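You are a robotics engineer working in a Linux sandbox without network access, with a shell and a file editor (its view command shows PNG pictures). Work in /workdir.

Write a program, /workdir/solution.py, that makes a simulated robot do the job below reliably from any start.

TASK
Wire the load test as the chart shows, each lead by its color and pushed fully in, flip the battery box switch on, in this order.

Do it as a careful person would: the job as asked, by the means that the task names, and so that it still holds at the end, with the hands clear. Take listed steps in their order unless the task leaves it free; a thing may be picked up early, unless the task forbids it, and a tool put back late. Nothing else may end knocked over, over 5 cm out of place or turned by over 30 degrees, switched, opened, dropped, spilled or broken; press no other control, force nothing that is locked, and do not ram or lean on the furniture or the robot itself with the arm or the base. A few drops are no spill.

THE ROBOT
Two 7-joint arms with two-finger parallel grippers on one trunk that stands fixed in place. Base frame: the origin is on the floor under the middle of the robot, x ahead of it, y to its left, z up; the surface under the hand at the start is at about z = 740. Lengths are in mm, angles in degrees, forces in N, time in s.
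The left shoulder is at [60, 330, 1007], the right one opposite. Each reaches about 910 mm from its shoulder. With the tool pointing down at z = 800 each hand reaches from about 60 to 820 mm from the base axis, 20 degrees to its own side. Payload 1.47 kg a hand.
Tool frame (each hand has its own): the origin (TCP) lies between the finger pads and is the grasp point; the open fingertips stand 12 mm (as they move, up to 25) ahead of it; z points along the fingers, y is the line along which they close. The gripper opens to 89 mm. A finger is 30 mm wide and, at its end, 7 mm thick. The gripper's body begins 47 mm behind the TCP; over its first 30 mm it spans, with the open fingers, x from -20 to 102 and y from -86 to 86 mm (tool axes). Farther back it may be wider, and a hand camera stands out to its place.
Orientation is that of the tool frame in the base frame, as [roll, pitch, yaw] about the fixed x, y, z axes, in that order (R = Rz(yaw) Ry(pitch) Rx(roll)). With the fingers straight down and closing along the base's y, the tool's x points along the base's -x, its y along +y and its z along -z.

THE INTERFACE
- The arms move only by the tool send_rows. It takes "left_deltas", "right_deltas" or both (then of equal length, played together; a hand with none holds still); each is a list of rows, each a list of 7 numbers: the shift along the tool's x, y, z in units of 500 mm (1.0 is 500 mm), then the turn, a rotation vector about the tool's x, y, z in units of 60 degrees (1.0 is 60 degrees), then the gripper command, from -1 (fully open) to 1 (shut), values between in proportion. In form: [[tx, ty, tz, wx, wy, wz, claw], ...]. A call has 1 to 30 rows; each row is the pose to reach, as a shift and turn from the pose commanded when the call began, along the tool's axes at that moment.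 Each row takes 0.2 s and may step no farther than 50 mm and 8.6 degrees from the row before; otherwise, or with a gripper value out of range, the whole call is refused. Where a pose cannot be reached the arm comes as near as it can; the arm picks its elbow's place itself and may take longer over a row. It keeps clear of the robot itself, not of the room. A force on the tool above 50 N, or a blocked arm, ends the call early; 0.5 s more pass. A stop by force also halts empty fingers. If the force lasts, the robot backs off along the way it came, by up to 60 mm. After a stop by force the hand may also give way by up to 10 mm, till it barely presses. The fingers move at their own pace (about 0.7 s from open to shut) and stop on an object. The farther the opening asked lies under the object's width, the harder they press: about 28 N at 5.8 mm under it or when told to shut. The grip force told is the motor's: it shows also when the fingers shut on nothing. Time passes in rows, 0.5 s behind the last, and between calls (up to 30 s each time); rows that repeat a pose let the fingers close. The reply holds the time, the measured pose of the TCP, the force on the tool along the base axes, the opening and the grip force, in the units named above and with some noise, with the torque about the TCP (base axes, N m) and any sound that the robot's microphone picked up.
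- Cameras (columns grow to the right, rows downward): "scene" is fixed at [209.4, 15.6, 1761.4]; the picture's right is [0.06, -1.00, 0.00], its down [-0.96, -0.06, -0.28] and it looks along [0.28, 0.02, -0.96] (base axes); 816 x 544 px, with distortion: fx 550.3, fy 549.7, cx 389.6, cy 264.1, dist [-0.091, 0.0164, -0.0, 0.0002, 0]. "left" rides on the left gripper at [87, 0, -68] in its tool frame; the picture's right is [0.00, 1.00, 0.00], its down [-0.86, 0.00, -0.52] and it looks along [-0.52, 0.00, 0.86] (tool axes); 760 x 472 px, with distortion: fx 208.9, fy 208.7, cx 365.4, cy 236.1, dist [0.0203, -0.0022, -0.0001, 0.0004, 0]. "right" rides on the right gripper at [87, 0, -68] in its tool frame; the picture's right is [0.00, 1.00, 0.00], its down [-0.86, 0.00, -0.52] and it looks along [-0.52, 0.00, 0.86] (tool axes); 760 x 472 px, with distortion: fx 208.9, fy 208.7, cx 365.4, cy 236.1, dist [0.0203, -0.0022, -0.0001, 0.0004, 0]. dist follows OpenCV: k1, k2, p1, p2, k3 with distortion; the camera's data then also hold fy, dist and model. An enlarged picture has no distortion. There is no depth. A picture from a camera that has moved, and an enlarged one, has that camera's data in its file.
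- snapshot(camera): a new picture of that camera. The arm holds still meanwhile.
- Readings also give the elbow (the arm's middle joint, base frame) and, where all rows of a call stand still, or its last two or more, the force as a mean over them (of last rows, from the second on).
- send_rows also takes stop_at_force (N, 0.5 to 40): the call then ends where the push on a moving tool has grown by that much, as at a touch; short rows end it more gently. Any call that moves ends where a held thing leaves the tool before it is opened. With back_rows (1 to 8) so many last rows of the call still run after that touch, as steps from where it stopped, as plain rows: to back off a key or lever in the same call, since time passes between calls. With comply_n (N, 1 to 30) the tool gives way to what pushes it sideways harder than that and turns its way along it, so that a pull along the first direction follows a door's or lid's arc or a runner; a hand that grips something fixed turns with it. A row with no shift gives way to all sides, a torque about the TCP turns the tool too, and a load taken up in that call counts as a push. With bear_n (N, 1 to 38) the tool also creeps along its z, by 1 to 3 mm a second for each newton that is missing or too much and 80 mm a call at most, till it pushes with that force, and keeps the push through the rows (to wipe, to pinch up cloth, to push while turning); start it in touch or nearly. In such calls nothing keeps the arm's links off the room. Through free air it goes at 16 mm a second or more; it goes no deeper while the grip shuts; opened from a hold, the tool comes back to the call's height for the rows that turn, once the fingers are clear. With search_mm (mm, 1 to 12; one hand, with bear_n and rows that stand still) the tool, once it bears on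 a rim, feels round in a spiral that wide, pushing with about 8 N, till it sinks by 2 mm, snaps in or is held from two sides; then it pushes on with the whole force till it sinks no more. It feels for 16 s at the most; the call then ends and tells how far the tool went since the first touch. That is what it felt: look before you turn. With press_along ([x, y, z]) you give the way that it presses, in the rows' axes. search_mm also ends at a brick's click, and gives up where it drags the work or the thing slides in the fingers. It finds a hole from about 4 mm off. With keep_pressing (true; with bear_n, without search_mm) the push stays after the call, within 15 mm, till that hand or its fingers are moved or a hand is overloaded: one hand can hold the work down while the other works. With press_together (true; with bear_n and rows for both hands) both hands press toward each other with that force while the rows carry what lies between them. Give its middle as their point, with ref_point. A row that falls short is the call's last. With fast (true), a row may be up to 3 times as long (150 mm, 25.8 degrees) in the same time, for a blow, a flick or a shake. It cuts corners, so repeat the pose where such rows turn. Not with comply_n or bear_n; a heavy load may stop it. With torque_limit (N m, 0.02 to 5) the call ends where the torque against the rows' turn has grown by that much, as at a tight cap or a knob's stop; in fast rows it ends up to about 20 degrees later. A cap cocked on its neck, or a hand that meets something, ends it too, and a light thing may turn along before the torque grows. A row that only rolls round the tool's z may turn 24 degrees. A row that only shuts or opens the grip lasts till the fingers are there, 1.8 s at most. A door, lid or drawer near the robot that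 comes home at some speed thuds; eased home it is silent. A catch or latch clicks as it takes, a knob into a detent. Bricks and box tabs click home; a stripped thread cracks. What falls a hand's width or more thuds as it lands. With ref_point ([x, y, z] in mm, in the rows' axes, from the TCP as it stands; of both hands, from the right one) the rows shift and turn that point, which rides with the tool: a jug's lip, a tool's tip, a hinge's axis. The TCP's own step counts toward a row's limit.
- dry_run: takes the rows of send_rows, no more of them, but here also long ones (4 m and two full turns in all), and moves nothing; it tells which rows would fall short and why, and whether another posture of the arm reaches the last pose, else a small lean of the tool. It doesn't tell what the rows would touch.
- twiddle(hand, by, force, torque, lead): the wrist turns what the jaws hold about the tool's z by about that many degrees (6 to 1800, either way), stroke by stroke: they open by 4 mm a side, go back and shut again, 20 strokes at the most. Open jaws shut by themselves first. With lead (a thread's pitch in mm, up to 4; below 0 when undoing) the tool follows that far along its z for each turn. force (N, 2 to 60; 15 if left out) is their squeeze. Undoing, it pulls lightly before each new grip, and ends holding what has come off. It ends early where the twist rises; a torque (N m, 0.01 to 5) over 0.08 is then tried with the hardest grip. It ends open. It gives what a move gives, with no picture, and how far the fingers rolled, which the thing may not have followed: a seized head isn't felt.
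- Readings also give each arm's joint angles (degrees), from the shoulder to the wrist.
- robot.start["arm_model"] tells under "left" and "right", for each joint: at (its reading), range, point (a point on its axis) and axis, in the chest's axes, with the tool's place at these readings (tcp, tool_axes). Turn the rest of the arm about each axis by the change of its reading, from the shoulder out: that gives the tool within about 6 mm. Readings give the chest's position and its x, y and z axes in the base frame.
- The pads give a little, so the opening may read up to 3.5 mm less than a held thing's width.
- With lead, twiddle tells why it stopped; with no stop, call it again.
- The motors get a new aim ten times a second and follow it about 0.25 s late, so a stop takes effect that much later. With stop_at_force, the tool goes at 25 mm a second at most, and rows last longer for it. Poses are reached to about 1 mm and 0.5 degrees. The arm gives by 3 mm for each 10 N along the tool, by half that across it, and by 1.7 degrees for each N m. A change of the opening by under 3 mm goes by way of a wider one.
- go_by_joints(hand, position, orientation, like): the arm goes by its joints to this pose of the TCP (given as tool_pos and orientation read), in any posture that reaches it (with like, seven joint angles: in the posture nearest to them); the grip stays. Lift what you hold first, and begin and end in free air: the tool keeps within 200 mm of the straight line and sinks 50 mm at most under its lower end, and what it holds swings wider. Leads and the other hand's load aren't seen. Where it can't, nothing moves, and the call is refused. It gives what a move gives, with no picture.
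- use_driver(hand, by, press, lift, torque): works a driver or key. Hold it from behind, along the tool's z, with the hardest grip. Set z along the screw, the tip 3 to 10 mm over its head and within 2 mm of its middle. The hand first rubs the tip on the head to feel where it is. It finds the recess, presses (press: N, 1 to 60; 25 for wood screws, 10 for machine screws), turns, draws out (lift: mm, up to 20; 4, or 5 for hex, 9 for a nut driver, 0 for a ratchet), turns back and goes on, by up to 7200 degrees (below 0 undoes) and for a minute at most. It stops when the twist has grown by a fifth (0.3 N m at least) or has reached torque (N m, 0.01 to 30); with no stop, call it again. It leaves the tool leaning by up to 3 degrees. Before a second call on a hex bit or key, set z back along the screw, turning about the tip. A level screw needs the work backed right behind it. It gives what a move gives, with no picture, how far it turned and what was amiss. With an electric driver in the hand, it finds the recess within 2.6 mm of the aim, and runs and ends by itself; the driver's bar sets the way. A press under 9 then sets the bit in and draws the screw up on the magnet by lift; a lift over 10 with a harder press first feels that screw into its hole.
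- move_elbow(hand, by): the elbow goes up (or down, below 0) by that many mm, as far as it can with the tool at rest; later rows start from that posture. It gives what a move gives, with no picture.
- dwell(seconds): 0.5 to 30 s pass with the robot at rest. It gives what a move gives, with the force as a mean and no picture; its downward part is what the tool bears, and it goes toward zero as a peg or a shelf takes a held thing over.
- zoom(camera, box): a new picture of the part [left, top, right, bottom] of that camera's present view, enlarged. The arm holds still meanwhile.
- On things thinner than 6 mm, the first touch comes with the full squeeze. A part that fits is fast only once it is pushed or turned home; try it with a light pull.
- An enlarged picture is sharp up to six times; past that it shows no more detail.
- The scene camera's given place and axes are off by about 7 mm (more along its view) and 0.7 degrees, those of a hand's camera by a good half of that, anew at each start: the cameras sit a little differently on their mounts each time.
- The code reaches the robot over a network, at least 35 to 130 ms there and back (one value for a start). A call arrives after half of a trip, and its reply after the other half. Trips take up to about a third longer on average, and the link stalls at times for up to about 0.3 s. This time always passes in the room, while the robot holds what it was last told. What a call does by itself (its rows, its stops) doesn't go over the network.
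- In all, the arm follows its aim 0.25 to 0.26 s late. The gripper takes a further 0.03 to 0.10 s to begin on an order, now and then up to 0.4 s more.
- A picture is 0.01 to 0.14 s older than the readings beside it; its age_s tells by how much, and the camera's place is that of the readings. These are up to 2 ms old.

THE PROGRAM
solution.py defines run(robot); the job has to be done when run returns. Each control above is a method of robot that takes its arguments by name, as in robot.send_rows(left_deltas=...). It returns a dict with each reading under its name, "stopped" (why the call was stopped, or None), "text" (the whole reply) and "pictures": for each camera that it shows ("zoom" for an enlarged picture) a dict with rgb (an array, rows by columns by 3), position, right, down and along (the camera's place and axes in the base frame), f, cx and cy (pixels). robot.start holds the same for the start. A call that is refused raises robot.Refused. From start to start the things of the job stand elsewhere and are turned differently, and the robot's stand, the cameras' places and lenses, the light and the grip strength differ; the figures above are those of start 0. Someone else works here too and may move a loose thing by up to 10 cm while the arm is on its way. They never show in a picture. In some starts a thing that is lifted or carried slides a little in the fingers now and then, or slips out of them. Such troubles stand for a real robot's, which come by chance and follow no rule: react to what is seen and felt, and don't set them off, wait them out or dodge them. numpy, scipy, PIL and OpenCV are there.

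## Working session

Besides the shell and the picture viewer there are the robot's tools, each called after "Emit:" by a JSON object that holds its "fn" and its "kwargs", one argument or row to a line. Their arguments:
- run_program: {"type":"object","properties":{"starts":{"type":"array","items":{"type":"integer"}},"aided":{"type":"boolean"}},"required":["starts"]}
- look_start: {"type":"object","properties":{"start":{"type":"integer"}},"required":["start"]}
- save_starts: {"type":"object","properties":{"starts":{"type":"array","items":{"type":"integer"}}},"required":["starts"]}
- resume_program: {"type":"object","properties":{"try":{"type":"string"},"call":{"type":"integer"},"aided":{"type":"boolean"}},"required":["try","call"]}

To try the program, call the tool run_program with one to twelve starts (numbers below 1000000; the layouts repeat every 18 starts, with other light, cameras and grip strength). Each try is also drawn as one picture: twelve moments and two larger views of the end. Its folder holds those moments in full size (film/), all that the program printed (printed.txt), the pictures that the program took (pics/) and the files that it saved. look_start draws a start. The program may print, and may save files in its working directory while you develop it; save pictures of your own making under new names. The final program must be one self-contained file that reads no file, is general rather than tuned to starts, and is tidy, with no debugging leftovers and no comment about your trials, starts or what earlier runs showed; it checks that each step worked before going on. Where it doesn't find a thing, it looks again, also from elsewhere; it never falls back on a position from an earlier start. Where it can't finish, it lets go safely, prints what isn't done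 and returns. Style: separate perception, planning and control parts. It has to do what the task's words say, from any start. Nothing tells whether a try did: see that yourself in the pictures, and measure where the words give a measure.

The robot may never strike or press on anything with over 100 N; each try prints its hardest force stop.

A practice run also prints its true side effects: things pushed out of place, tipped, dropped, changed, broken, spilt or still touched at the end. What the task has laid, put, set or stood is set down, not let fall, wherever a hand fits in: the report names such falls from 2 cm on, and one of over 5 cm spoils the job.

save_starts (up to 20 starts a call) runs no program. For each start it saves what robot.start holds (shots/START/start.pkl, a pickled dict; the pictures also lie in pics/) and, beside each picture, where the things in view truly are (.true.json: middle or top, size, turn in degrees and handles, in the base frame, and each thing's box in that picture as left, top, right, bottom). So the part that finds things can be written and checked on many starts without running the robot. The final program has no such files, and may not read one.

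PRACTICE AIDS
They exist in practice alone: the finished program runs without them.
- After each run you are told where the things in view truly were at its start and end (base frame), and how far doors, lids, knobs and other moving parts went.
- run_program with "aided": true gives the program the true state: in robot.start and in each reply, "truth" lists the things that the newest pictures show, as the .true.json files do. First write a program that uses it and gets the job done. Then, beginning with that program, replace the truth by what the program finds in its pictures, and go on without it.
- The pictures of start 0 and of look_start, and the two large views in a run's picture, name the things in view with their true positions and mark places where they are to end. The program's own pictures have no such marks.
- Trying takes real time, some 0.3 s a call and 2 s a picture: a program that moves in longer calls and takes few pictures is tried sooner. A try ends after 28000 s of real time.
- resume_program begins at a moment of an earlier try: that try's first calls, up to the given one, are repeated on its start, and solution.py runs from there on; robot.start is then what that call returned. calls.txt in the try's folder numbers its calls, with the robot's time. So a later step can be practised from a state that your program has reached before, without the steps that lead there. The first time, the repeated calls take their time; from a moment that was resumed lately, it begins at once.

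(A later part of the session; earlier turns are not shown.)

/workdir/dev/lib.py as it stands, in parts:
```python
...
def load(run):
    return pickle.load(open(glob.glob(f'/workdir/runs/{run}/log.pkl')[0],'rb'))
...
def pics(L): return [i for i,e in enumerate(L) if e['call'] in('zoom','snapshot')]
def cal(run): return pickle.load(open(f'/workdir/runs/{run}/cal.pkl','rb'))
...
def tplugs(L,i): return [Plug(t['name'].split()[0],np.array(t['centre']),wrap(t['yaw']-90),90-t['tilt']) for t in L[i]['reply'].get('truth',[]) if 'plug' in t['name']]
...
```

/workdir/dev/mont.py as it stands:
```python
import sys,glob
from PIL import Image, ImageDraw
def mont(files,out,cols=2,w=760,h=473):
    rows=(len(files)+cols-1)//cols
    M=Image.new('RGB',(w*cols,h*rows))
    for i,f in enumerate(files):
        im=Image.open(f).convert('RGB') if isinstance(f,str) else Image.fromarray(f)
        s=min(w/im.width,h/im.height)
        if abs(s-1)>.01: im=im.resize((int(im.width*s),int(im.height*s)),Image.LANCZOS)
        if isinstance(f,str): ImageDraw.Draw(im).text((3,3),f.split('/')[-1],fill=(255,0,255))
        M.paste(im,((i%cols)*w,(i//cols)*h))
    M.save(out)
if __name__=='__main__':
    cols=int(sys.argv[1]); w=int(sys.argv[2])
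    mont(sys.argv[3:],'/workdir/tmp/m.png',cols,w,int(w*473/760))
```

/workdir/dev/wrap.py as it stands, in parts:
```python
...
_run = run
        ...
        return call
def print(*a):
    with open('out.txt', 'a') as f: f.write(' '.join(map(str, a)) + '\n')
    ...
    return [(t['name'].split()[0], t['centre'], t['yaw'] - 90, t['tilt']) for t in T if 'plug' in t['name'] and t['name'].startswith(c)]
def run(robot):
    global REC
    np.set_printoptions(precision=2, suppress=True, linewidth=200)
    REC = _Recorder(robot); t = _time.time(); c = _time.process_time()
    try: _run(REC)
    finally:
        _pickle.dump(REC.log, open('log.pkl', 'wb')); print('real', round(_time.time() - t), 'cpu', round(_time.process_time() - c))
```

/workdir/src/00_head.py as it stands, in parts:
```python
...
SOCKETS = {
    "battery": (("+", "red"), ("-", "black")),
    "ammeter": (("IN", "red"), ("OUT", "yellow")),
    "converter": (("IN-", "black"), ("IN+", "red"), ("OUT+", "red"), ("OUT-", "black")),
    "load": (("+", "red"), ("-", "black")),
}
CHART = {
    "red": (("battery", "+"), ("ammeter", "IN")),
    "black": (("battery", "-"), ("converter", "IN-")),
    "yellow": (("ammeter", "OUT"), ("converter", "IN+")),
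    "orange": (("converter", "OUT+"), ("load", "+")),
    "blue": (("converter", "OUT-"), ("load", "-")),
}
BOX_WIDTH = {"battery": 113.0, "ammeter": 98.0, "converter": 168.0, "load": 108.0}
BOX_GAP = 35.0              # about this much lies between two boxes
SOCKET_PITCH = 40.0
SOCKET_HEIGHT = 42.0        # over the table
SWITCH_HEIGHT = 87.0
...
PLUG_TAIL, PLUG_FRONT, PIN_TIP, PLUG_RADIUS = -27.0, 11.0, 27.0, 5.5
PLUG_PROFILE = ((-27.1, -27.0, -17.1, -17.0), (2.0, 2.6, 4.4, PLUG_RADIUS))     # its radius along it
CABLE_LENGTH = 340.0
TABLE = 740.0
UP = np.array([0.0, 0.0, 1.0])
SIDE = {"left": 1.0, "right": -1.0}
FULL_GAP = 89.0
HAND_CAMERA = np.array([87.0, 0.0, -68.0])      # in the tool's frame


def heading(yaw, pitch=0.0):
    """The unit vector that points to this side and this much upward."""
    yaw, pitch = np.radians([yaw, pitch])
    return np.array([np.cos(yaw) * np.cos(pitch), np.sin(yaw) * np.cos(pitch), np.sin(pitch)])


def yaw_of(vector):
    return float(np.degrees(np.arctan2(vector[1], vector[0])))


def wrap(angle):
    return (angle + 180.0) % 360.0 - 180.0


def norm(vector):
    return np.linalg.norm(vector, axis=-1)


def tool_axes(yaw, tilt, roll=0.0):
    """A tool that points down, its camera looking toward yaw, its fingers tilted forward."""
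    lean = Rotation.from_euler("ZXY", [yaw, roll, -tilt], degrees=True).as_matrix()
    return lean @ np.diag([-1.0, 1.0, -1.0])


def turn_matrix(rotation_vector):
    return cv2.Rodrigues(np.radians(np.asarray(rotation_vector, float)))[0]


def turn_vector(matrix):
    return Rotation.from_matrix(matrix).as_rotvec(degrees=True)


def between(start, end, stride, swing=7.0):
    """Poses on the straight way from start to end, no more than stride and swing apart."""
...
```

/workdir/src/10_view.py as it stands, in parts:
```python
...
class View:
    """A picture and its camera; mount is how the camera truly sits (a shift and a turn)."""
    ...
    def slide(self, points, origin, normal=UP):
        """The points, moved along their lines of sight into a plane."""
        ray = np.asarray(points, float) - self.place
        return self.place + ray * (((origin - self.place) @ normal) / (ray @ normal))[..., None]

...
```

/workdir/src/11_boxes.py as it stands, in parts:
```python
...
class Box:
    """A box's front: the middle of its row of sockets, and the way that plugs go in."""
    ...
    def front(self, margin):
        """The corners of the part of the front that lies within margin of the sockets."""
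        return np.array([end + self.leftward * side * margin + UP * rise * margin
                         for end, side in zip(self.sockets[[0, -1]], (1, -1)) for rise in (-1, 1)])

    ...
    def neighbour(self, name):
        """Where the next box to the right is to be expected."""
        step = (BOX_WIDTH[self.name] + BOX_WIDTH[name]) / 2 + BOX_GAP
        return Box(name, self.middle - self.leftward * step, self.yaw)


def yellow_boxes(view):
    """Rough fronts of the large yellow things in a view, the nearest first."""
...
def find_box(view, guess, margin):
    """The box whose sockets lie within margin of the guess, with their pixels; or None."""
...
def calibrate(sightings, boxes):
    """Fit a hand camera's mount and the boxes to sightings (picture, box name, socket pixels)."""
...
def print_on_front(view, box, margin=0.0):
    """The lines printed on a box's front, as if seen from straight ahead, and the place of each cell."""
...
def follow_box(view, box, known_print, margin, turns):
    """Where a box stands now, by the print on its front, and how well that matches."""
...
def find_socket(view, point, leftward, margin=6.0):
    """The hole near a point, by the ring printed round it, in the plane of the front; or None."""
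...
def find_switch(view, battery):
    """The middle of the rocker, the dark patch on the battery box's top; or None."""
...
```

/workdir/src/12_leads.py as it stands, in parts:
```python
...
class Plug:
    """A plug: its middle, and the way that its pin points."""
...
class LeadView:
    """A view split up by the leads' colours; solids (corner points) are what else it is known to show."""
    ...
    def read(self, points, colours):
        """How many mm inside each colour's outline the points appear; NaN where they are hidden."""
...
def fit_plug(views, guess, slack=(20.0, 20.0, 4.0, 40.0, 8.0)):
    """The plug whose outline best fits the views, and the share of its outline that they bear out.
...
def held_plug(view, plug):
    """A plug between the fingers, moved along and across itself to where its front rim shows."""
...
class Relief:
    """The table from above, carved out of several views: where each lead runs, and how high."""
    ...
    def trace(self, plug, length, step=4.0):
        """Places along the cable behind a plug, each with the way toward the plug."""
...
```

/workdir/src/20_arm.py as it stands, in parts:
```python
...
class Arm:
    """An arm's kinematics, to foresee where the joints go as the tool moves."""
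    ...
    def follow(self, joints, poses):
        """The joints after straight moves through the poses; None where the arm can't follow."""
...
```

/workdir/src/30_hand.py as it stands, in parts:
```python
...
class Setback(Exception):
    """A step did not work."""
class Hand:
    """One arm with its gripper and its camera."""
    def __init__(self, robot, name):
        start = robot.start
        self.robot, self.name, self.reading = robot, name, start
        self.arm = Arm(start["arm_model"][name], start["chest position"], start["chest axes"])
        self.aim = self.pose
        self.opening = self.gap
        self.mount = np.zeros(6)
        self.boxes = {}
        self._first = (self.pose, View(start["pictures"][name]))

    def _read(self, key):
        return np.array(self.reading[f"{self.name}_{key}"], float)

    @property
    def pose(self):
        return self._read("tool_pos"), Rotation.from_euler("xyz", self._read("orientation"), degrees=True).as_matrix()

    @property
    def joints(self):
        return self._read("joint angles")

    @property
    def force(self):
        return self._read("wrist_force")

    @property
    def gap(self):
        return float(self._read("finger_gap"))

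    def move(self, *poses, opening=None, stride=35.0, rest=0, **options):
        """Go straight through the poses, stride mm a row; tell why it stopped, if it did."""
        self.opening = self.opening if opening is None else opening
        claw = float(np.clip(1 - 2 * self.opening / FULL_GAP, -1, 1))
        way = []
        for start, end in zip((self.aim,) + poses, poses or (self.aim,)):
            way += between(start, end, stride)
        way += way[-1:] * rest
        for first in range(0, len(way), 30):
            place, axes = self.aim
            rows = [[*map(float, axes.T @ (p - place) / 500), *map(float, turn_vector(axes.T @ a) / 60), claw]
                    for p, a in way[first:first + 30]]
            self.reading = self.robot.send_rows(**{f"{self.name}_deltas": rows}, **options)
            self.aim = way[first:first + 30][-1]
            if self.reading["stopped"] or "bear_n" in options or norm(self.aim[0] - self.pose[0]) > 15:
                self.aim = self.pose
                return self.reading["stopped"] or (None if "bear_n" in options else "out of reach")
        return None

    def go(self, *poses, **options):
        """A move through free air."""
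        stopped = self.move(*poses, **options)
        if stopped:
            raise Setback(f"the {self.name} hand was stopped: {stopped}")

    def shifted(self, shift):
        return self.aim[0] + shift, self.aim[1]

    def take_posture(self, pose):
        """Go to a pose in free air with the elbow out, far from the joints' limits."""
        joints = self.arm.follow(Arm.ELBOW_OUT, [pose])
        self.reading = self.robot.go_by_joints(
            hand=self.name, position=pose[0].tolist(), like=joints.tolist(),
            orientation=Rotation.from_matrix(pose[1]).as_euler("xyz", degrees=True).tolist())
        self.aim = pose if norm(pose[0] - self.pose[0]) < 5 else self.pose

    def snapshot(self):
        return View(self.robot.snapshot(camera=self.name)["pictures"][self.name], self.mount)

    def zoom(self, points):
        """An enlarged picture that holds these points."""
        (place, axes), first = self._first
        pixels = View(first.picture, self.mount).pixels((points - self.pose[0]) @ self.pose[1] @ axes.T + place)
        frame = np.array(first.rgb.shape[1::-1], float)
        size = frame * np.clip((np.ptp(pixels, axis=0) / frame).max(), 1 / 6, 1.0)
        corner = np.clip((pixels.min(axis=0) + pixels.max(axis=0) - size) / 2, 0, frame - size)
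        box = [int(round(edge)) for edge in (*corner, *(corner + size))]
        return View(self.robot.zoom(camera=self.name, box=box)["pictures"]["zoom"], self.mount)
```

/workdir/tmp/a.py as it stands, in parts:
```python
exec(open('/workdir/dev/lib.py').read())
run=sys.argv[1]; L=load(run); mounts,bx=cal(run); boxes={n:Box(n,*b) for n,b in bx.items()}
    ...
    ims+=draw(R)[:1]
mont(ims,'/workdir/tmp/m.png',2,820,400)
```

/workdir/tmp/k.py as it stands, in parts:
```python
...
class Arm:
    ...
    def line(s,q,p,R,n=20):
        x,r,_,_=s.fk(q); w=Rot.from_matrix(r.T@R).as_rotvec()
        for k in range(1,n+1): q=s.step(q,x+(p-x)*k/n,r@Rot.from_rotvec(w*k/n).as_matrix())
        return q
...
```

```bash
cd /workdir && cat > src/21_plan.py <<'E'
@dataclass(eq=False)
class Grasp:
    """A hold on a plug, or on the cable behind it; along tells where, from the plug's middle."""
    plug: Plug
    along: float
    place: np.ndarray
    yaw: float
    opening: float
    tilt: float

    @property
    def on_cable(self):
        return self.along < PLUG_TAIL

    @property
    def pose(self):
        axes = tool_axes(self.yaw, self.tilt)
        place = self.place - axes[:, 2] * (FINGER_REACH - 4.0)
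        return place + UP * max(0.0, TABLE - lowest_point((place, axes))), axes

    def carrying(self, goal):
        """The tool's pose that brings the plug to a goal."""
        turn = turn_matrix(UP * wrap(goal.yaw - self.plug.yaw))
        return goal.centre + turn @ (self.pose[0] - self.plug.centre), turn @ self.pose[1]


@dataclass
class Move:
    """A plug goes into a socket or, with none named, to a better place on the table."""
    hand: str
    grasp: Grasp
    goal: Plug
    lift: float
    socket: tuple = None


def lowest_point(pose):
    """The height of the lower corner of the fingertips."""
    place, axes = pose
    return place[2] + FINGER_REACH * axes[2, 2] - FINGER_WIDTH / 2 * abs(axes[2, 0])


def gripper_points(pose, opening):
    """Points on the underside of the gripper and of its camera."""
    flanks = [(x, side * (opening / 2 + out), FINGER_REACH - rise) for x in (-17, 0, 17) for side in (-1, 0, 1)
              for out, rise in ((8, 0), (18, 42), (36, 54), (54, 68), (60, 90))]
    camera = [(x, y, -50) for x in (70, 110) for y in (-22, 22)]
    return pose[0] + np.array(flanks + camera) @ pose[1].T


def seated_plug(boxes, colour, socket, out=0.0):
    """The plug as it sits in a socket, or this far out of it."""
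    box = boxes[socket[0]]
    return Plug(colour, box.socket(socket[1]) - box.inward * (PLUG_FRONT + out), box.yaw)


def distance_to_patch(points, place, yaw, half_length, half_width):
    """How far each point lies from a rectangle, as seen from above."""
    offsets = points - place
    along, across = np.abs(offsets @ heading(yaw)) - half_length, np.abs(offsets @ heading(yaw + 90)) - half_width
    return np.hypot(along.clip(0), across.clip(0)) + np.maximum(along, across).clip(None, 0)


class Planner:
    """Chooses the next move, so that no lead comes to lie on a plug that is still to be taken."""

    def __init__(self, boxes, relief, loose, wired, reaches, history):
        self.boxes, self.relief, self.loose, self.wired = boxes, relief, loose, wired
        self.reaches, self.history = reaches, history
        self.clouds = {colour: relief.cloud(colour) for colour in CHART}
        for plug in loose + [seated_plug(boxes, COLOUR_OF[socket], socket) for socket in wired]:
            along = np.arange(PLUG_TAIL, PIN_TIP + 1, 2)
            flank = np.outer(np.where(along > PLUG_FRONT, 2, np.interp(along, *PLUG_PROFILE)), heading(plug.yaw + 90))
            self.clouds[plug.colour] = np.concatenate([self.clouds[plug.colour], plug.at(along) + flank,
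                                                       plug.at(along) - flank])
        self.loops = {colour: self._loop(colour) for colour in CHART}
        self.tracks = {plug: relief.trace(plug, 190) for plug in loose}
        self.grasps = {plug: self._grasps(plug) for plug in loose}

    # -- What lies in the way

    def _loop(self, colour):
        """The line that a lead will take once both its plugs are in."""
        left, right = (seated_plug(self.boxes, colour, socket) for socket in CHART[colour])
        part = np.linspace(0, 1, 40)[:, None]
        weights = np.hstack([(1 - part) ** 3, 3 * part * (1 - part) ** 2, 3 * part ** 2 * (1 - part), part ** 3])
        for bulge in range(60, 260, 4):
            bow = weights @ [left.at(PLUG_TAIL), left.at(PLUG_TAIL - bulge), right.at(PLUG_TAIL - bulge), right.at(PLUG_TAIL)]
            if norm(np.diff(bow, axis=0)).sum() > CABLE_LENGTH - 12:
                break
        return np.float32([left.at(PLUG_FRONT), *bow, right.at(PLUG_FRONT)])[:, :2]

    def covers(self, colour, plug, margin=0.0):
        """Whether a lead, once wired, would lie round a plug or too close to it."""
        return any(cv2.pointPolygonTest(self.loops[colour], tuple(plug.at(along)[:2]), True) > -gap - margin
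                   for along, gap in ((-20.0, 19), (0.0, 19), (PIN_TIP, 2)))

    def obstacles(self, plug, own_length=40.0):
        """Points on all leads, but for this plug and so much of the cable behind it."""
        own = np.array([*plug.at(np.arange(PLUG_TAIL - 8, PIN_TIP, 3))]
                       + [place for place, _ in self.tracks[plug][:int(own_length / 4)]])
        cloud = self.clouds[plug.colour]
        rest = cloud[norm(cloud[:, None, :2] - own[None, :, :2]).min(axis=1) > 9.5]
        return np.concatenate([rest, [[0.0, 0.0, TABLE]]] + [self.clouds[c] for c in CHART if c != plug.colour])

    def has_headroom(self, pose, opening):
        """Whether the gripper stays clear of the boxes and of the other things on the table."""
        points = gripper_points(pose, opening)
        if np.any(self.relief.at(self.relief.clutter, points) & (points[:, 2] < TABLE + CLUTTER_HEIGHT)):
            return False
        return all(distance_to_patch(points, box.middle + 50 * box.inward, box.yaw, 50, BOX_WIDTH[name] / 2).min() > 4
                   for name, box in self.boxes.items())

    # -- Holds

    def _grasps(self, plug):
        """The holds for which the fingers have room, the best first."""
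        holds = [Grasp(plug, along, plug.at(along), plug.yaw, opening, TOOL_TILT + np.clip(plug.pitch, -8, 0))
                 for along in np.arange(-23.0, 18.0, 3) for opening in (18.0, 14.5)]
        holds += [Grasp(plug, PLUG_TAIL - 4 * (index + 1), place, yaw, 11.0, 0.0)
                  for index, (place, yaw) in enumerate(self.tracks[plug]) if index >= 3 and index % 2]
        rated, obstacles = [], self.obstacles(plug)
        for hold in holds:
            if hold.on_cable:
                obstacles = self.obstacles(plug, PLUG_TAIL - hold.along + 36)
            rise = (obstacles[:, 2] - hold.place[2]).clip(0)
            free = distance_to_patch(obstacles - np.outer(rise, -hold.pose[1][:, 2]), hold.place, hold.yaw,
                                     FINGER_WIDTH / 2, hold.opening / 2 + 7 + 0.12 * rise)
            free = free[obstacles[:, 2] > min(hold.place[2] - 13, TABLE + 20) - 0.1].min(initial=99)
            if free > 1.0 and self.has_headroom(hold.pose, hold.opening) and self.history.allows(hold):
                rated.append((0.25 * abs(hold.along + 8) - min(free, 4) - 0.6 * (hold.opening > 15), hold))
        return [hold for _, hold in sorted(rated, key=lambda pair: pair[0])]

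    def firm_grasps(self, plug):
        """The holds that leave the pin's end of the plug free and will stand the push."""
        return [hold for hold in self.grasps[plug] if -18 < hold.along <= -5 and plug.centre[2] < TABLE + 10]

    # -- The order of the work

    def pairs(self, colour):
        """A lead's loose plugs with their sockets, the one to be taken first in front; the legs don't cross."""
        plugs = sorted((plug for plug in self.loose if plug.colour == colour), key=lambda plug: -plug.at(-40.0)[1])
        sockets = [socket for socket in CHART[colour] if socket not in self.wired]
        pairs = list(zip(plugs, sockets))
        if len(pairs) < 2:
            return pairs
        sideways = [self.boxes[name].socket(label)[1] for name, label in sockets]
        free = [k for k, side in ((0, 1), (1, -1)) if side * (sideways[k] - plugs[1 - k].centre[1]) > 25]
        return [pairs[k] for k in sorted(free or (0, 1), key=lambda k: abs(sideways[k] - plugs[k].centre[1]))]

    def orders(self):
        """The best order of the leads for each lead that could come next, the best first."""
        colours = [colour for colour in CHART if self.pairs(colour)]
        covered = {(colour, plug): self.covers(colour, plug) for colour in colours for plug in self.loose}
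        start = {colour: 2.5 * (not self.firm_grasps(self.pairs(colour)[0][0]))
                 + 1.2 * sum(not self.firm_grasps(plug) for plug in self.loose if plug.colour == colour)
                 - 5 * any(socket in self.wired for socket in CHART[colour]) for colour in colours}

        def cost(order):
            in_the_way = sum(any(covered[colour, plug] for colour in order[:order.index(plug.colour)])
                             for plug in self.loose)
            return start[order[0]] + in_the_way

        best = {}
        for order in sorted(permutations(colours), key=cost) if colours else ():
            best.setdefault(order[0], order)
        return list(best.values())

    # -- Moves

    def _hands(self, grasp, goal):
        """The hands that can do a move, the handier first."""
        lean = (grasp.place[1] + goal.centre[1]) / 2 + 2 * wrap(grasp.yaw)
        taking, leaving = grasp.pose, grasp.carrying(goal)
        way = [(taking[0] + UP * 120, taking[1]), taking, (leaving[0] + 12 * goal.axis, leaving[1])]
        return (name for name in sorted(SIDE, key=lambda name: -SIDE[name] * lean) if self.reaches(name, way))

    def _lift(self, obstacles, start, end):
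        """How high the fingertips must be to pass over all that lies between two places."""
        near = distance_to_patch(obstacles, (start + end) / 2, yaw_of(end - start), norm((end - start)[:2]) / 2, 19) < 0
        return obstacles[near, 2].max(initial=TABLE) - TABLE + 8

    def insertions(self, plug, socket):
        goal = seated_plug(self.boxes, plug.colour, socket)
        for grasp in self.firm_grasps(plug)[:1]:
            lift = self._lift(self.obstacles(plug, 190), grasp.place, goal.at(-GATE))
            for hand in self._hands(grasp, goal):
                yield Move(hand, grasp, goal, float(np.clip(lift, SOCKET_HEIGHT, 60)), socket)

    def _spots(self, plug, earlier):
        """Free places for a plug, with a cost for each; the loops of the earlier leads should miss them."""
        relief, obstacles = self.relief, self.obstacles(plug, 190)[::3]
        others = np.concatenate([self.clouds[colour] for colour in CHART if colour != plug.colour] + [obstacles[:1]])[::3]
        twins = [other for other in self.loose if other.colour == plug.colour and other is not plug]
        twins += [seated_plug(self.boxes, plug.colour, s) for s in CHART[plug.colour] if s in self.wired]
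        done = [colour for colour in CHART if all(socket in self.wired for socket in CHART[colour])]
        face = min(box.middle[0] for box in self.boxes.values())
        for x, y in product(np.arange(relief.edge + EDGE_MARGIN, face - 70, 8), plug.centre[1] + np.arange(-160, 161, 8)):
            spot = Plug(plug.colour, np.array([x, y, TABLE + PLUG_RADIUS]), 0.0)
            if relief.at(relief.room, spot.centre) < 55 or any(self.covers(colour, spot, 5) for colour in earlier):
                continue
            if any(norm(twin.at(PLUG_TAIL) - spot.at(PLUG_TAIL)) > CABLE_LENGTH - 90
                   or (twin in self.loose and (y - twin.centre[1]) * np.sign(plug.centre[1] - twin.centre[1]) < 36)
                   for twin in twins):
                continue
            free = distance_to_patch(others, spot.centre, 0.0, 28, 16).min()
            if free > 4:
                yield (abs(x - plug.centre[0]) + 1.5 * abs(y - plug.centre[1]) + 3 * max(0, 20 - free)
                       + 120 * any(self.covers(colour, spot) for colour in done)), spot

    def shifts(self, plug, earlier=()):
        """Moves that lay a plug, pointing ahead, where it can be taken later."""
        obstacles = self.obstacles(plug, 190)
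        over = obstacles[distance_to_patch(obstacles, plug.at(-10.0), plug.yaw, 37, 3) < 0]
        pinned = np.sum(over[:, 2] > plug.centre[2] + 3) > 2
        spots = sorted(self._spots(plug, earlier), key=lambda pair: pair[0])
        for grasp in self.grasps[plug]:
            tries = 0
            for _, spot in spots:
                goal, shift = spot, spot.centre - plug.centre
                if grasp.on_cable:
                    goal = Plug(plug.colour, spot.centre, plug.yaw)
                    limit = 100 if grasp.along > -70 else 35
                    if norm(shift) < 25 or abs(wrap(yaw_of(shift) - yaw_of(grasp.place - plug.centre))) > limit:
                        continue
                end = grasp.carrying(goal)
                lift = self._lift(obstacles, grasp.place, end[0] + end[1][:, 2] * FINGER_REACH)
                if (pinned or grasp.on_cable) and lift > 15 + grasp.place[2] - plug.centre[2]:
                    continue
                if self.has_headroom(end, grasp.opening):
                    for hand in self._hands(grasp, goal):
                        yield Move(hand, grasp, goal, lift if pinned or grasp.on_cable else max(lift, 18.0))
                    tries += 1
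                    if tries > 5:
                        break

    def moves(self):
        """All moves that lead on, the best first."""
        orders = self.orders()
        for careful in (True, False):
            for order in orders:
                first = order[0]
                in_the_way = [plug for plug in self.loose if plug.colour != first and self.covers(first, plug)]
                for plug in in_the_way if careful else ():
                    if self.history.shifts[plug.colour] < 4:
                        yield from self.shifts(plug, order[:order.index(plug.colour)])
                for plug, socket in self.pairs(first):
                    yield from self.insertions(plug, socket)
                for plug, _ in self.pairs(first):
                    if not careful or self.history.shifts[first] < 6:
                        yield from self.shifts(plug)


class History:
    """What has been tried, so that a hold that failed isn't tried over and over."""

    def __init__(self):
        self.failed = []
        self.shifts = dict.fromkeys(CHART, 0)

    def allows(self, grasp):
        return sum(norm(grasp.place - other.place) < 5 and norm(grasp.plug.centre - other.plug.centre) < 5
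                   for other in self.failed) < 2


E
python3 - <<'E'
p='/workdir/src/00_head.py'; s=open(p).read()
s=s.replace("BOX_WIDTH =","COLOUR_OF = {socket: colour for colour, sockets in CHART.items() for socket in sockets}\nBOX_WIDTH =",1)
s=s.replace("BOX_GAP = 35.0 ","BOX_GAP = 25.0 ")
s=s.replace("FULL_GAP = 89.0\n","""FULL_GAP = 89.0
FINGER_WIDTH, FINGER_REACH = 30.0, 25.2         # the tips of nearly shut fingers stand this far ahead of the TCP
TOOL_TILT = 8.0                                 # keeps the gripper's body off the boxes
GATE = 60.0                                     # a plug is lined up this far short of its seat
EDGE_MARGIN = 92.0                              # no plug is laid nearer to the table's edge
CLUTTER_HEIGHT = 56.0                           # of the other things on the table
""")
open(p,'w').write(s)

p='/workdir/src/30_hand.py'; s=open(p).read()
a=s.index("    def move(self"); b=s.index("    def go(self")
s=s[:a]+'''    @property
    def fingers(self):
        """The corners of a block round each finger."""
        place, axes = self.pose
        return [place + np.array([[x, side * (self.gap / 2 + y), z] for x in (-17, 17)
                                  for y, z in ((-1.5, 27), (9, 27), (-1.5, -20), (22, -20))]) @ axes.T for side in (-1, 1)]

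    def _take(self, reading):
        self.reading = reading
        self.heard += [line for line in reading["text"].split("\\n") if line.startswith("heard")]

    def has_heard(self, sound):
        return any(sound in line for line in self.heard)

    def move(self, *poses, opening=None, stride=35.0, rest=0, **options):
        """Go straight through the poses, stride mm a row; tell why it stopped, if it did."""
        self.opening = self.opening if opening is None else opening
        claw = float(np.clip(1 - 2 * self.opening / FULL_GAP, -1, 1))
        way = []
        for start, end in zip((self.aim,) + poses, poses or (self.aim,)):
            way += between(start, end, stride)
        way += way[-1:] * rest
        for first in range(0, len(way), 30):
            place, axes = self.aim
            rows = [[*map(float, axes.T @ (p - place) / 500), *map(float, turn_vector(axes.T @ a) / 60), claw]
                    for p, a in way[first:first + 30]]
            self._take(self.robot.send_rows(**{f"{self.name}_deltas": rows}, **options))
            self.aim = way[first:first + 30][-1]
            if self.reading["stopped"] or "bear_n" in options:
                self.aim = self.pose
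                return self.reading["stopped"]
        return None

'''+s[b:]
s=s.replace("        self.boxes = {}\n","        self.heard = []\n")
s=s.replace('''        return self._read("wrist_force")''','''        return self._read("mean force" if f"{self.name}_mean force" in self.reading else "wrist_force")''')
s=s.replace('''    def take_posture(self, pose):''','''    def settle(self, *poses, **options):
        """A move through free air that ends at rest; later moves count from where it truly ends."""
        self.go(*poses, rest=2, **options)
        self.aim = self.pose

    def take_posture(self, pose):''')
open(p,'w').write(s)
E
cat > src/31_eyes.py <<'E'
def viewing_pose(point, yaw, tilt, distance, sight=45.0):
    """The tool's pose from which its camera sees a point this far off, sight degrees off the tool's z."""
    axes = tool_axes(yaw, tilt)
    return point - axes @ (HAND_CAMERA + distance * heading(180, 90 - sight)), axes


class Lookout:
    """Carries the hand cameras round and keeps what they have found."""

    def __init__(self, robot, hands):
        self.robot, self.hands = robot, hands
        self.boxes, self.prints = {}, {}
        self.centre = None

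    def park(self, hand):
        """Take a hand out of the other one's way, and back into its usual posture."""
        pose = self.centre + [-150, 400 * SIDE[hand.name], 280], tool_axes(0, 0)
        clear = hand.shifted(UP * max(0.0, TABLE + 170 - hand.aim[0][2]))
        hand.go(clear, pose, opening=18, stride=45, rest=1)
        if np.abs(hand.joints - hand.arm.follow(Arm.ELBOW_OUT, [pose])).max() > 30:
            hand.take_posture(pose)

    def _sight(self, hand, guess, yaw, tilt, distance, margin=35):
        hand.settle(viewing_pose(guess.middle, guess.yaw + yaw, tilt, distance))
        view = hand.zoom(guess.front(margin + 5))
        return view, find_box(view, guess, margin)

    def _search(self, hand, guesses):
        """Find a box near one of the guesses, from several sides if need be; tell how it was seen."""
        for (yaw, tilt, distance, margin), guess in product(
                ((0, 8, 290, 35), (18, 15, 300, 50), (-18, 15, 300, 50), (0, 20, 330, 90)), guesses):
            view, found = self._sight(hand, guess, yaw, tilt, distance, margin)
            if found:
                self.boxes[guess.name] = found[0]
                self.prints[guess.name] = print_on_front(view, found[0])[0]
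                return view.picture, guess.name, found[1]
        raise Setback(f"the {guesses[0].name} box was not found")

    def _battery_guesses(self):
        left = self.hands["left"]
        for place in ([380.0, 260.0, 1080.0], [420.0, 120.0, 1120.0], [420.0, 400.0, 1120.0]):
            left.settle((np.array(place), tool_axes(0, 10)))
            guesses = yellow_boxes(left.snapshot())
            if guesses:
                return guesses[:2]
        raise Setback("the battery box was not found")

    def find_boxes(self):
        """Find the four boxes, and from their sockets how each hand's camera sits."""
        for name, hand in self.hands.items():
            hand.take_posture((np.array([380.0, 260 * SIDE[name], 1080.0]), tool_axes(0, 10)))
        guesses = self._battery_guesses()
        self.centre = guesses[0].middle + [0, -220, -SOCKET_HEIGHT]
        self.park(self.hands["right"])
        names = list(SOCKETS)
        for hand, own in zip(self.hands.values(), (names[:3], names[2:])):
            sightings, side = [], SIDE[hand.name]
            for name in own:
                if name != "battery":
                    guesses = [self.boxes.get(name) or self.boxes[names[names.index(name) - 1]].neighbour(name)]
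                sightings.append(self._search(hand, guesses))
                for angle in ((30 * side, 15, 250), (-25 * side, 8, 230), (0, 8, 190)) if name == own[1] else ():
                    view, found = self._sight(hand, self.boxes[name], *angle)
                    sightings += [(view.picture, name, found[1])] if found else []
            hand.mount, fitted, rms = calibrate(sightings, self.boxes)
            print(hand.name, len(sightings), hand.mount, rms)
            self.boxes.update(fitted)
            for picture, name, _ in sightings[::-1]:
                self.prints[name] = print_on_front(View(picture, hand.mount), fitted[name])[0]
            self.park(hand)
        self.centre = np.mean([box.middle for box in self.boxes.values()], axis=0) - UP * SOCKET_HEIGHT

    def _follow_boxes(self, views):
        for name, box in self.boxes.items():
            nearest = sorted(views, key=lambda view: abs(view.place[1] - box.middle[1]))
            for margin, view in product((25.0, 110.0), nearest[:2]):
                found, match = follow_box(view, box, self.prints[name], margin, np.arange(-21, 22, 3))
                if match > 0.33:
                    self.boxes[name] = found
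                    break
            print("   box", name, found.middle, round(found.yaw, 1), round(match, 2))

    def survey(self, wired, offset=np.zeros(3)):
        """Look the table over from six places; give its relief and the loose plugs."""
        shots = []
        for name, hand in self.hands.items():
            for back, out, tilt in ((265, 300, 5), (265, 70, 5), (120, 170, -15)):
                axes = tool_axes(0, tilt)
                eye = self.centre + [-back, out * SIDE[name], 330] + offset
                hand.go((eye - axes @ HAND_CAMERA, axes), stride=45, rest=2)
                shots.append((hand.zoom_box([148, 0, 582, 270]), hand.fingers))
            self.park(hand)
        self._follow_boxes([view for view, _ in shots if view.place[0] < self.centre[0] - 190])
        solids = [box.bulk for box in self.boxes.values()]
        relief = Relief([LeadView(view, solids + fingers) for view, fingers in shots],
                        self.centre + [-380, -430, 0], self.centre + [40, 460, 0])
        seated = [seated_plug(self.boxes, COLOUR_OF[socket], socket) for socket in wired]
        return relief, [plug for colour, sockets in CHART.items() if set(sockets) - wired
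                        for plug in relief.plugs(colour, len(set(sockets) - wired), seated)]


E
cat > src/32_work.py <<'E'
class Handler:
    """Carries out one move with one hand."""

    GUARD = 2.5     # a lead that pulls harder than this has caught on something

    def __init__(self, hand, boxes, move):
        self.hand, self.boxes, self.move = hand, boxes, move
        self.grasp = move.grasp
        self.held = None

    def _guarded(self, *poses, stride=5.0, **options):
        self.hand.go(*poses, stride=stride, stop_at_force=self.GUARD, **options)

    def _between_fingers(self):
        place, axes = self.hand.pose
        return self.hand.zoom(place + np.array([[-18, 20, 24], [-18, -20, 24]]) @ axes.T)

    def _plug_in_hand(self):
        """Where the held plug should be now."""
        place, axes = self.hand.pose
        centre, axis = place + axes @ self.held[0], axes @ self.held[1]
        return Plug(self.grasp.plug.colour, centre, yaw_of(axis), float(np.degrees(np.arcsin(axis[2]))))

    def _hold(self, plug):
        place, axes = self.hand.pose
        self.held = axes.T @ (plug.centre - place), axes.T @ plug.axis

    def _bringing(self, goal, out=0.0, rise=0.0):
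        """The tool's pose that has the held plug level, this far short of a goal and this much higher."""
        tilt = np.degrees(np.arctan2(self.held[1][2], -self.held[1][0]))
        axes = tool_axes(goal.yaw, tilt)
        return goal.at(-out) + UP * rise - axes @ self.held[0], axes

    def approach(self):
        """Come to rest over the plug and look at it closely; it must still lie where it was seen."""
        hand, grasp = self.hand, self.grasp
        place, axes = grasp.pose
        hand.go((place + UP * 150, axes), (place + UP * 70, axes), opening=grasp.opening, rest=1)
        self._guarded((place + UP * 52, axes), rest=2)
        hand.aim = hand.pose
        view = LeadView(hand.zoom(grasp.plug.at(np.array([-45.0, 45.0]))),
                        hand.fingers + [box.bulk for box in self.boxes.values()])
        plug, borne_out = fit_plug([view], grasp.plug, (10, 10, 0.3, 20, 1))
        print("   close", plug.centre - grasp.plug.centre, round(wrap(plug.yaw - grasp.plug.yaw), 1), round(borne_out, 2))
        if grasp.on_cable:
            return
        if borne_out < 0.55 or norm(plug.centre - grasp.plug.centre) > 6 or abs(wrap(plug.yaw - grasp.yaw)) > 8:
            raise Setback(f"the {plug.colour} plug is no longer where it was seen")
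        self.grasp = Grasp(plug, grasp.along, plug.at(grasp.along), plug.yaw, grasp.opening, grasp.tilt)

    def take(self):
        """Lower the fingers round the plug, feel that nothing lies under them, and shut them."""
        hand, grasp = self.hand, self.grasp
        place, axes = grasp.pose
        if lowest_point(grasp.pose) > TABLE + 2.5:
            self._guarded(grasp.pose, rest=1)
        else:
            self._guarded((place + UP * 9, axes))
            hand.move((place - UP * 5, axes), stride=1.5, stop_at_force=self.GUARD)
            print("   touch", round(lowest_point(hand.pose) - TABLE, 1), hand.force)
            if lowest_point(hand.pose) > TABLE + 1.8:
                raise Setback("something lies under a finger")
            hand.go(hand.shifted(UP * (0.7 if grasp.on_cable else 1.2)))
        hand.go(opening=0, rest=1)
        print("   gap", hand.gap)
        if not (1.0 < hand.gap < 9.5 if grasp.on_cable else 8.5 < hand.gap < 12.5):
            raise Setback(f"the fingers shut to {hand.gap:.1f} mm")
        self._hold(Plug(grasp.plug.colour, grasp.plug.centre, grasp.plug.yaw if grasp.on_cable
                        else yaw_of(-hand.pose[1][:, 0]), grasp.plug.pitch))
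        if self.move.socket:
            plug = held_plug(self._between_fingers(), self._plug_in_hand())
            if plug is None or norm(plug.centre - grasp.plug.centre) > 4:
                raise Setback("the plug doesn't sit well in the fingers")
            self._hold(plug)

    def _carry(self, pose):
        """Lift the fingertips to the move's height and bring them over a pose."""
        start = self.hand.aim
        up, over = ((place + UP * (TABLE + self.move.lift - lowest_point((place, axes))), axes)
                    for place, axes in (start, pose))
        self._guarded(up if up[0][2] > start[0][2] else start, over, stride=20, rest=1)

    def lay(self):
        self._carry(self.grasp.carrying(self.move.goal))

    def line_up(self):
        """Bring the pin before its hole, and see both; give the plug's seat as this camera has it."""
        hand, seat = self.hand, self.move.goal
        self._carry(self._bringing(seat, GATE))
        self._guarded(self._bringing(seat, PIN_TIP - PLUG_FRONT + 12), rest=2)
        hand.aim = hand.pose
        view, expected = self._between_fingers(), self._plug_in_hand()
        plug = held_plug(view, expected)
        hole = find_socket(view, seat.at(PLUG_FRONT), heading(seat.yaw + 90))
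        print("   line up", None if plug is None else plug.centre - expected.centre, None if hole is None else hole - seat.at(PLUG_FRONT), hand.gap)
        if plug is None or norm(plug.centre - expected.centre) > 3.5:
            raise Setback("the plug has shifted in the fingers")
        if hole is None:
            raise Setback("the socket isn't where it was seen")
        self._hold(plug)
        return Plug(seat.colour, view.slide(hole, seat.centre) - seat.axis * PLUG_FRONT, seat.yaw)

    def push_home(self, seat):
        """Set the pin into the hole, feeling for it if need be, and push till the plug snaps in and bears."""
        hand, pin = self.hand, PIN_TIP - PLUG_FRONT

        def short():
            return (seat.centre - self._plug_in_hand().centre) @ seat.axis

        def push():
            return -hand.force @ seat.axis

        hand.heard.clear()
        hand.go(self._bringing(seat, pin + 3), stride=3)
        hand.go(hand.shifted(seat.axis * 7.5), stride=2, rest=2)
        print("   a", round(short(), 1), hand.force)
        if short() > pin - 2.2 and push() > 4:
            hand.move(rest=1, bear_n=10, search_mm=5, press_along=(hand.aim[1].T @ seat.axis).tolist())
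            print("   s", round(short(), 1), hand.force, hand.reading["stopped"])
            if short() > pin - 2.2:
                raise Setback("the pin didn't find its hole")
        step = short() + 3
        for _ in range(10):
            hand.go(hand.shifted(seat.axis * step), stride=2, rest=2, comply_n=3)
            print("   b", round(short(), 1), hand.force, hand.heard, hand.gap)
            if push() > (6 if hand.has_heard("snap") else 22):
                break
            step = 1.5 if hand.has_heard("snap") else 3.0
        if not hand.has_heard("snap"):
            raise Setback("the plug didn't snap in")

    def let_go(self):
        """Open the fingers and lift them off the plug."""
        hand = self.hand
        hand.move(opening=max(self.grasp.opening, 15.0))
        hand.move(hand.shifted(-hand.aim[1][:, 2] * 55), stride=12)
        self.held = None

    def set_down(self):
        """Put what is held on the table, clear of the boxes."""
        hand = self.hand
        place, axes = hand.aim
        face = min(box.middle[0] for box in self.boxes.values())
        if self.move.socket and lowest_point(hand.aim) > TABLE + 20 and place[0] > face - 110:
            hand.move(hand.shifted(-self.move.goal.axis * (place[0] - face + 110)), stride=5, stop_at_force=self.GUARD)
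        hand.move(hand.shifted(UP * (TABLE + 1.2 - lowest_point(hand.aim))), stride=4, stop_at_force=self.GUARD)

    def carry_out(self):
        try:
            self.approach()
            self.take()
            if self.move.socket:
                self.push_home(self.line_up())
                self.held = None
            else:
                self.lay()
        finally:
            if self.held is not None:
                self.set_down()
            self.let_go()


E
cat > src/39_run.py <<'E'
class Job:
    """The whole job, step by step."""

    def __init__(self, robot):
        self.robot = robot
        self.hands = {name: Hand(robot, name) for name in SIDE}
        self.lookout = Lookout(robot, self.hands)
        self.wired, self.history = set(), History()

    def _reaches(self, name, way):
        hand = self.hands[name]
        return hand.arm.follow(hand.joints, way) is not None

    def wire(self):
        idle = 0
        for _ in range(30):
            if len(self.wired) == len(COLOUR_OF):
                return
            relief, loose = self.lookout.survey(self.wired, heading(120 * idle) * 25 * (idle > 0))
            print("loose", [(p.colour, (p.centre - self.lookout.centre).round().tolist(), round(p.yaw), round(p.pitch), round(float(p.q), 2)) for p in loose])
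            for plug in loose:
                if plug.centre[2] < TABLE + 9 and abs(plug.pitch) < 5:
                    plug.centre[2], plug.pitch = TABLE + PLUG_RADIUS, 0.0
            planner = Planner(self.lookout.boxes, relief, loose, self.wired, self._reaches, self.history)
            move = next(planner.moves(), None)
            note(self, planner, move)
            if move is None:
                idle += 1
                if idle > 2:
                    return
                continue
            idle, hand = 0, self.hands[move.hand]
            try:
                Handler(hand, self.lookout.boxes, move).carry_out()
                if move.socket:
                    self.wired.add(move.socket)
                else:
                    self.history.shifts[move.goal.colour] += 1
            except Setback as setback:
                print(f"{move.goal.colour} lead: {setback}")
                self.history.failed.append(move.grasp)
            self.lookout.park(hand)

    def switch_on(self):
        hand, battery = self.hands["left"], self.lookout.boxes["battery"]
        guess = battery.middle + battery.inward * 25 + UP * (SWITCH_HEIGHT - SOCKET_HEIGHT)
        hand.settle(viewing_pose(guess, battery.yaw, -10, 200, 15), opening=0)
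        corners = guess + np.array([[-35, -50, 0], [35, 50, 0]])
        rocker = find_switch(hand.zoom(corners), battery)
        print("rocker", rocker, guess)
        axes = tool_axes(battery.yaw, 0)
        over = rocker - battery.leftward * 11 + UP * FINGER_REACH
        hand.settle((over + UP * 60, axes), (over + UP * 16, axes))
        for force in (1.5, 6, 1.5):
            hand.heard.clear()
            stopped = hand.move((over - UP * 6, axes), stride=1, stop_at_force=force)
            print("press", force, stopped, lowest_point(hand.pose), hand.force, hand.heard)
            hand.settle((over + UP * 16, axes))
        hand.settle(viewing_pose(guess, battery.yaw, -10, 200, 15))
        hand.zoom(corners)
        hand.settle(viewing_pose(guess, battery.yaw, 20, 250))
        hand.zoom(corners)
        self.lookout.park(hand)


def run(robot):
    job = Job(robot)
    job.lookout.find_boxes()
    job.wire()
    job.lookout.survey(job.wired)
    for name, box in job.lookout.boxes.items():
        hand = job.hands["left" if name in ("battery", "ammeter") else "right"]
        hand.settle(viewing_pose(box.middle - box.inward * 20, box.yaw, -15, 250, 20))
        hand.zoom(np.concatenate([box.front(25), box.front(25) - box.inward * 50]))
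        if name in ("ammeter", "load"):
            job.lookout.park(hand)
    job.switch_on()
E
python3 - <<'E'
p='/workdir/src/30_hand.py'; s=open(p).read()
s=s.replace('''        box = [int(round(edge)) for edge in (*corner, *(corner + size))]
        return View(''','''        return self.zoom_box([int(round(edge)) for edge in (*corner, *(corner + size))])

    def zoom_box(self, box):
        return View(''')
open(p,'w').write(s)
p='/workdir/dev/wrap.py'; s=open(p).read()
s=s.replace("def run(robot):\n    global REC","""_COL=dict(red=(255,0,0),black=(0,0,0),yellow=(220,200,0),orange=(255,130,0),blue=(0,60,255))
_STATES=[]
def note(job, planner, move):
    R=planner.relief; im=np.full(R.points.shape,255,np.uint8); im[R.room<=0]=200
    for c in ['black','red','yellow','orange','blue']: im[(R.girth[c]>0.2)&(R.room>2)]=_COL[c]
    px=lambda p:tuple(int(round(v)) for v in ((np.asarray(p)[:2]-R.low[:2])/R.CELL)[::-1])
    for b in planner.boxes.values():
        for s,(lab,_) in zip(b.sockets,SOCKETS[b.name]): cv2.circle(im,px(s),3,_COL[COLOUR_OF[b.name,lab]],-1 if (b.name,lab) in job.wired else 1)
    for p in planner.loose: cv2.line(im,px(p.at(11.)),px(p.at(27.)),(0,170,0) if planner.firm_grasps(p) else (255,0,255),2)
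    if move:
        g=move.grasp; cv2.polylines(im,[np.int32([px(g.place+heading(g.yaw)*a*15+heading(g.yaw+90)*b*(g.opening/2+7)) for a,b in((1,1),(1,-1),(-1,-1),(-1,1))])],True,(0,200,200),1)
        cv2.line(im,px(g.plug.centre),px(move.goal.centre),(0,200,200),1)
    im=im[::-1,::-1].copy(); cv2.putText(im,f"{len(_STATES)} {move.hand[0] if move else ''}",(3,20),0,0.7,(0,0,0),2)
    cv2.imwrite(f'map{len(_STATES):02d}.png',im[...,::-1])
    print('==',len(_STATES),'call',len(REC.log),'t',max(h.reading['t'] for h in job.hands.values()),planner.orders()[:1],move and (move.hand,move.goal.colour,move.socket,float(move.grasp.along),move.grasp.opening,(move.goal.centre-move.grasp.plug.centre).round(),float(move.lift)))
    _STATES.append(dict(call=len(REC.log),wired=set(job.wired),boxes={n:(b.middle,b.yaw) for n,b in planner.boxes.items()},mounts={n:h.mount for n,h in job.hands.items()},joints={n:h.joints for n,h in job.hands.items()},centre=job.lookout.centre))
    _pickle.dump(_STATES,open('states.pkl','wb'))
def run(robot):
    global REC""")
s=s.replace("    try: _run(REC)\n","    try: _run(REC)\n    except Exception:\n        import traceback; print(traceback.format_exc()); raise\n")
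open(p,'w').write(s)
E
cat > tmp/b.py <<'E'
exec(open('/workdir/dev/lib.py').read())
exec(open('/workdir/dev/wrap.py').read().replace('def print','def _p'))
import types
os.chdir('/workdir/tmp')
REC=types.SimpleNamespace(log=[])
for run,ks in (('007_start18',(0,4,6,8)),('007_start13',(0,2,5,9))):
    L=load(run); mounts,bx=cal(run); boxes={n:Box(n,*b) for n,b in bx.items()}
    S=[i for i in pics(L) if L[i]['kw'].get('box')==[148,0,582,270]]
    st=L[0]['reply']; arms={n:Arm(st['arm_model'][n],st['chest position'],st['chest axes']) for n in SIDE}
    centre=np.mean([b.middle for b in boxes.values()],0)-UP*42
    J={n:arms[n].follow(Arm.ELBOW_OUT,[(centre+[-150,400*SIDE[n],280],tool_axes(0,0))]) for n in SIDE}
    for k in ks:
        I=S[6*k:6*k+6]
        V=[LeadView(View(picture(L[i]),mounts[L[i]['kw']['camera']]),[b.bulk for b in boxes.values()]+fingers(*pose(L,i,L[i]['kw']['camera']))) for i in I]
        R=Relief(V,centre+[-380,-430,0],centre+[40,460,0]); T=sum([tplugs(L,i) for i in I],[])
        wired={s for s,c in COLOUR_OF.items() if any(norm(t.centre-seated_plug(boxes,c,s).centre)<15 for t in T)}
        seated=[seated_plug(boxes,COLOUR_OF[s],s) for s in wired]; t=time.time()
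        loose=[p for c,ss in CHART.items() if set(ss)-wired for p in R.plugs(c,len(set(ss)-wired),seated)]; t1=time.time()
        P=Planner(boxes,R,loose,wired,lambda n,w:arms[n].follow(J[n],w) is not None,History()); t2=time.time()
        m=next(P.moves(),None)
        job=types.SimpleNamespace(wired=wired,hands={'left':types.SimpleNamespace(reading={'t':0},mount=0,joints=0)},lookout=types.SimpleNamespace(centre=centre))
        note(job,P,m); print(round(t1-t,1),round(t2-t1,1),round(time.time()-t2,1),R.edge-centre[0])
mont(sorted(glob.glob('map*.png')),'m.png',3,594,280)
E
python3 tmp/b.py
```

```text
Traceback (most recent call last):
  File "/workdir/tmp/b.py", line 20, in <module>
    m=next(P.moves(),None)
  File "<string>", line 854, in moves
  File "<string>", line 769, in orders
  File "<string>", line 710, in covers
  File "<string>", line 710, in <genexpr>
cv2.error: OpenCV(4.12.0) /io/opencv/modules/imgproc/src/geometry.cpp:105: error: (-215:Assertion failed) total >= 0 && (depth == CV_32S || depth == CV_32F) in function 'pointPolygonTest'
```

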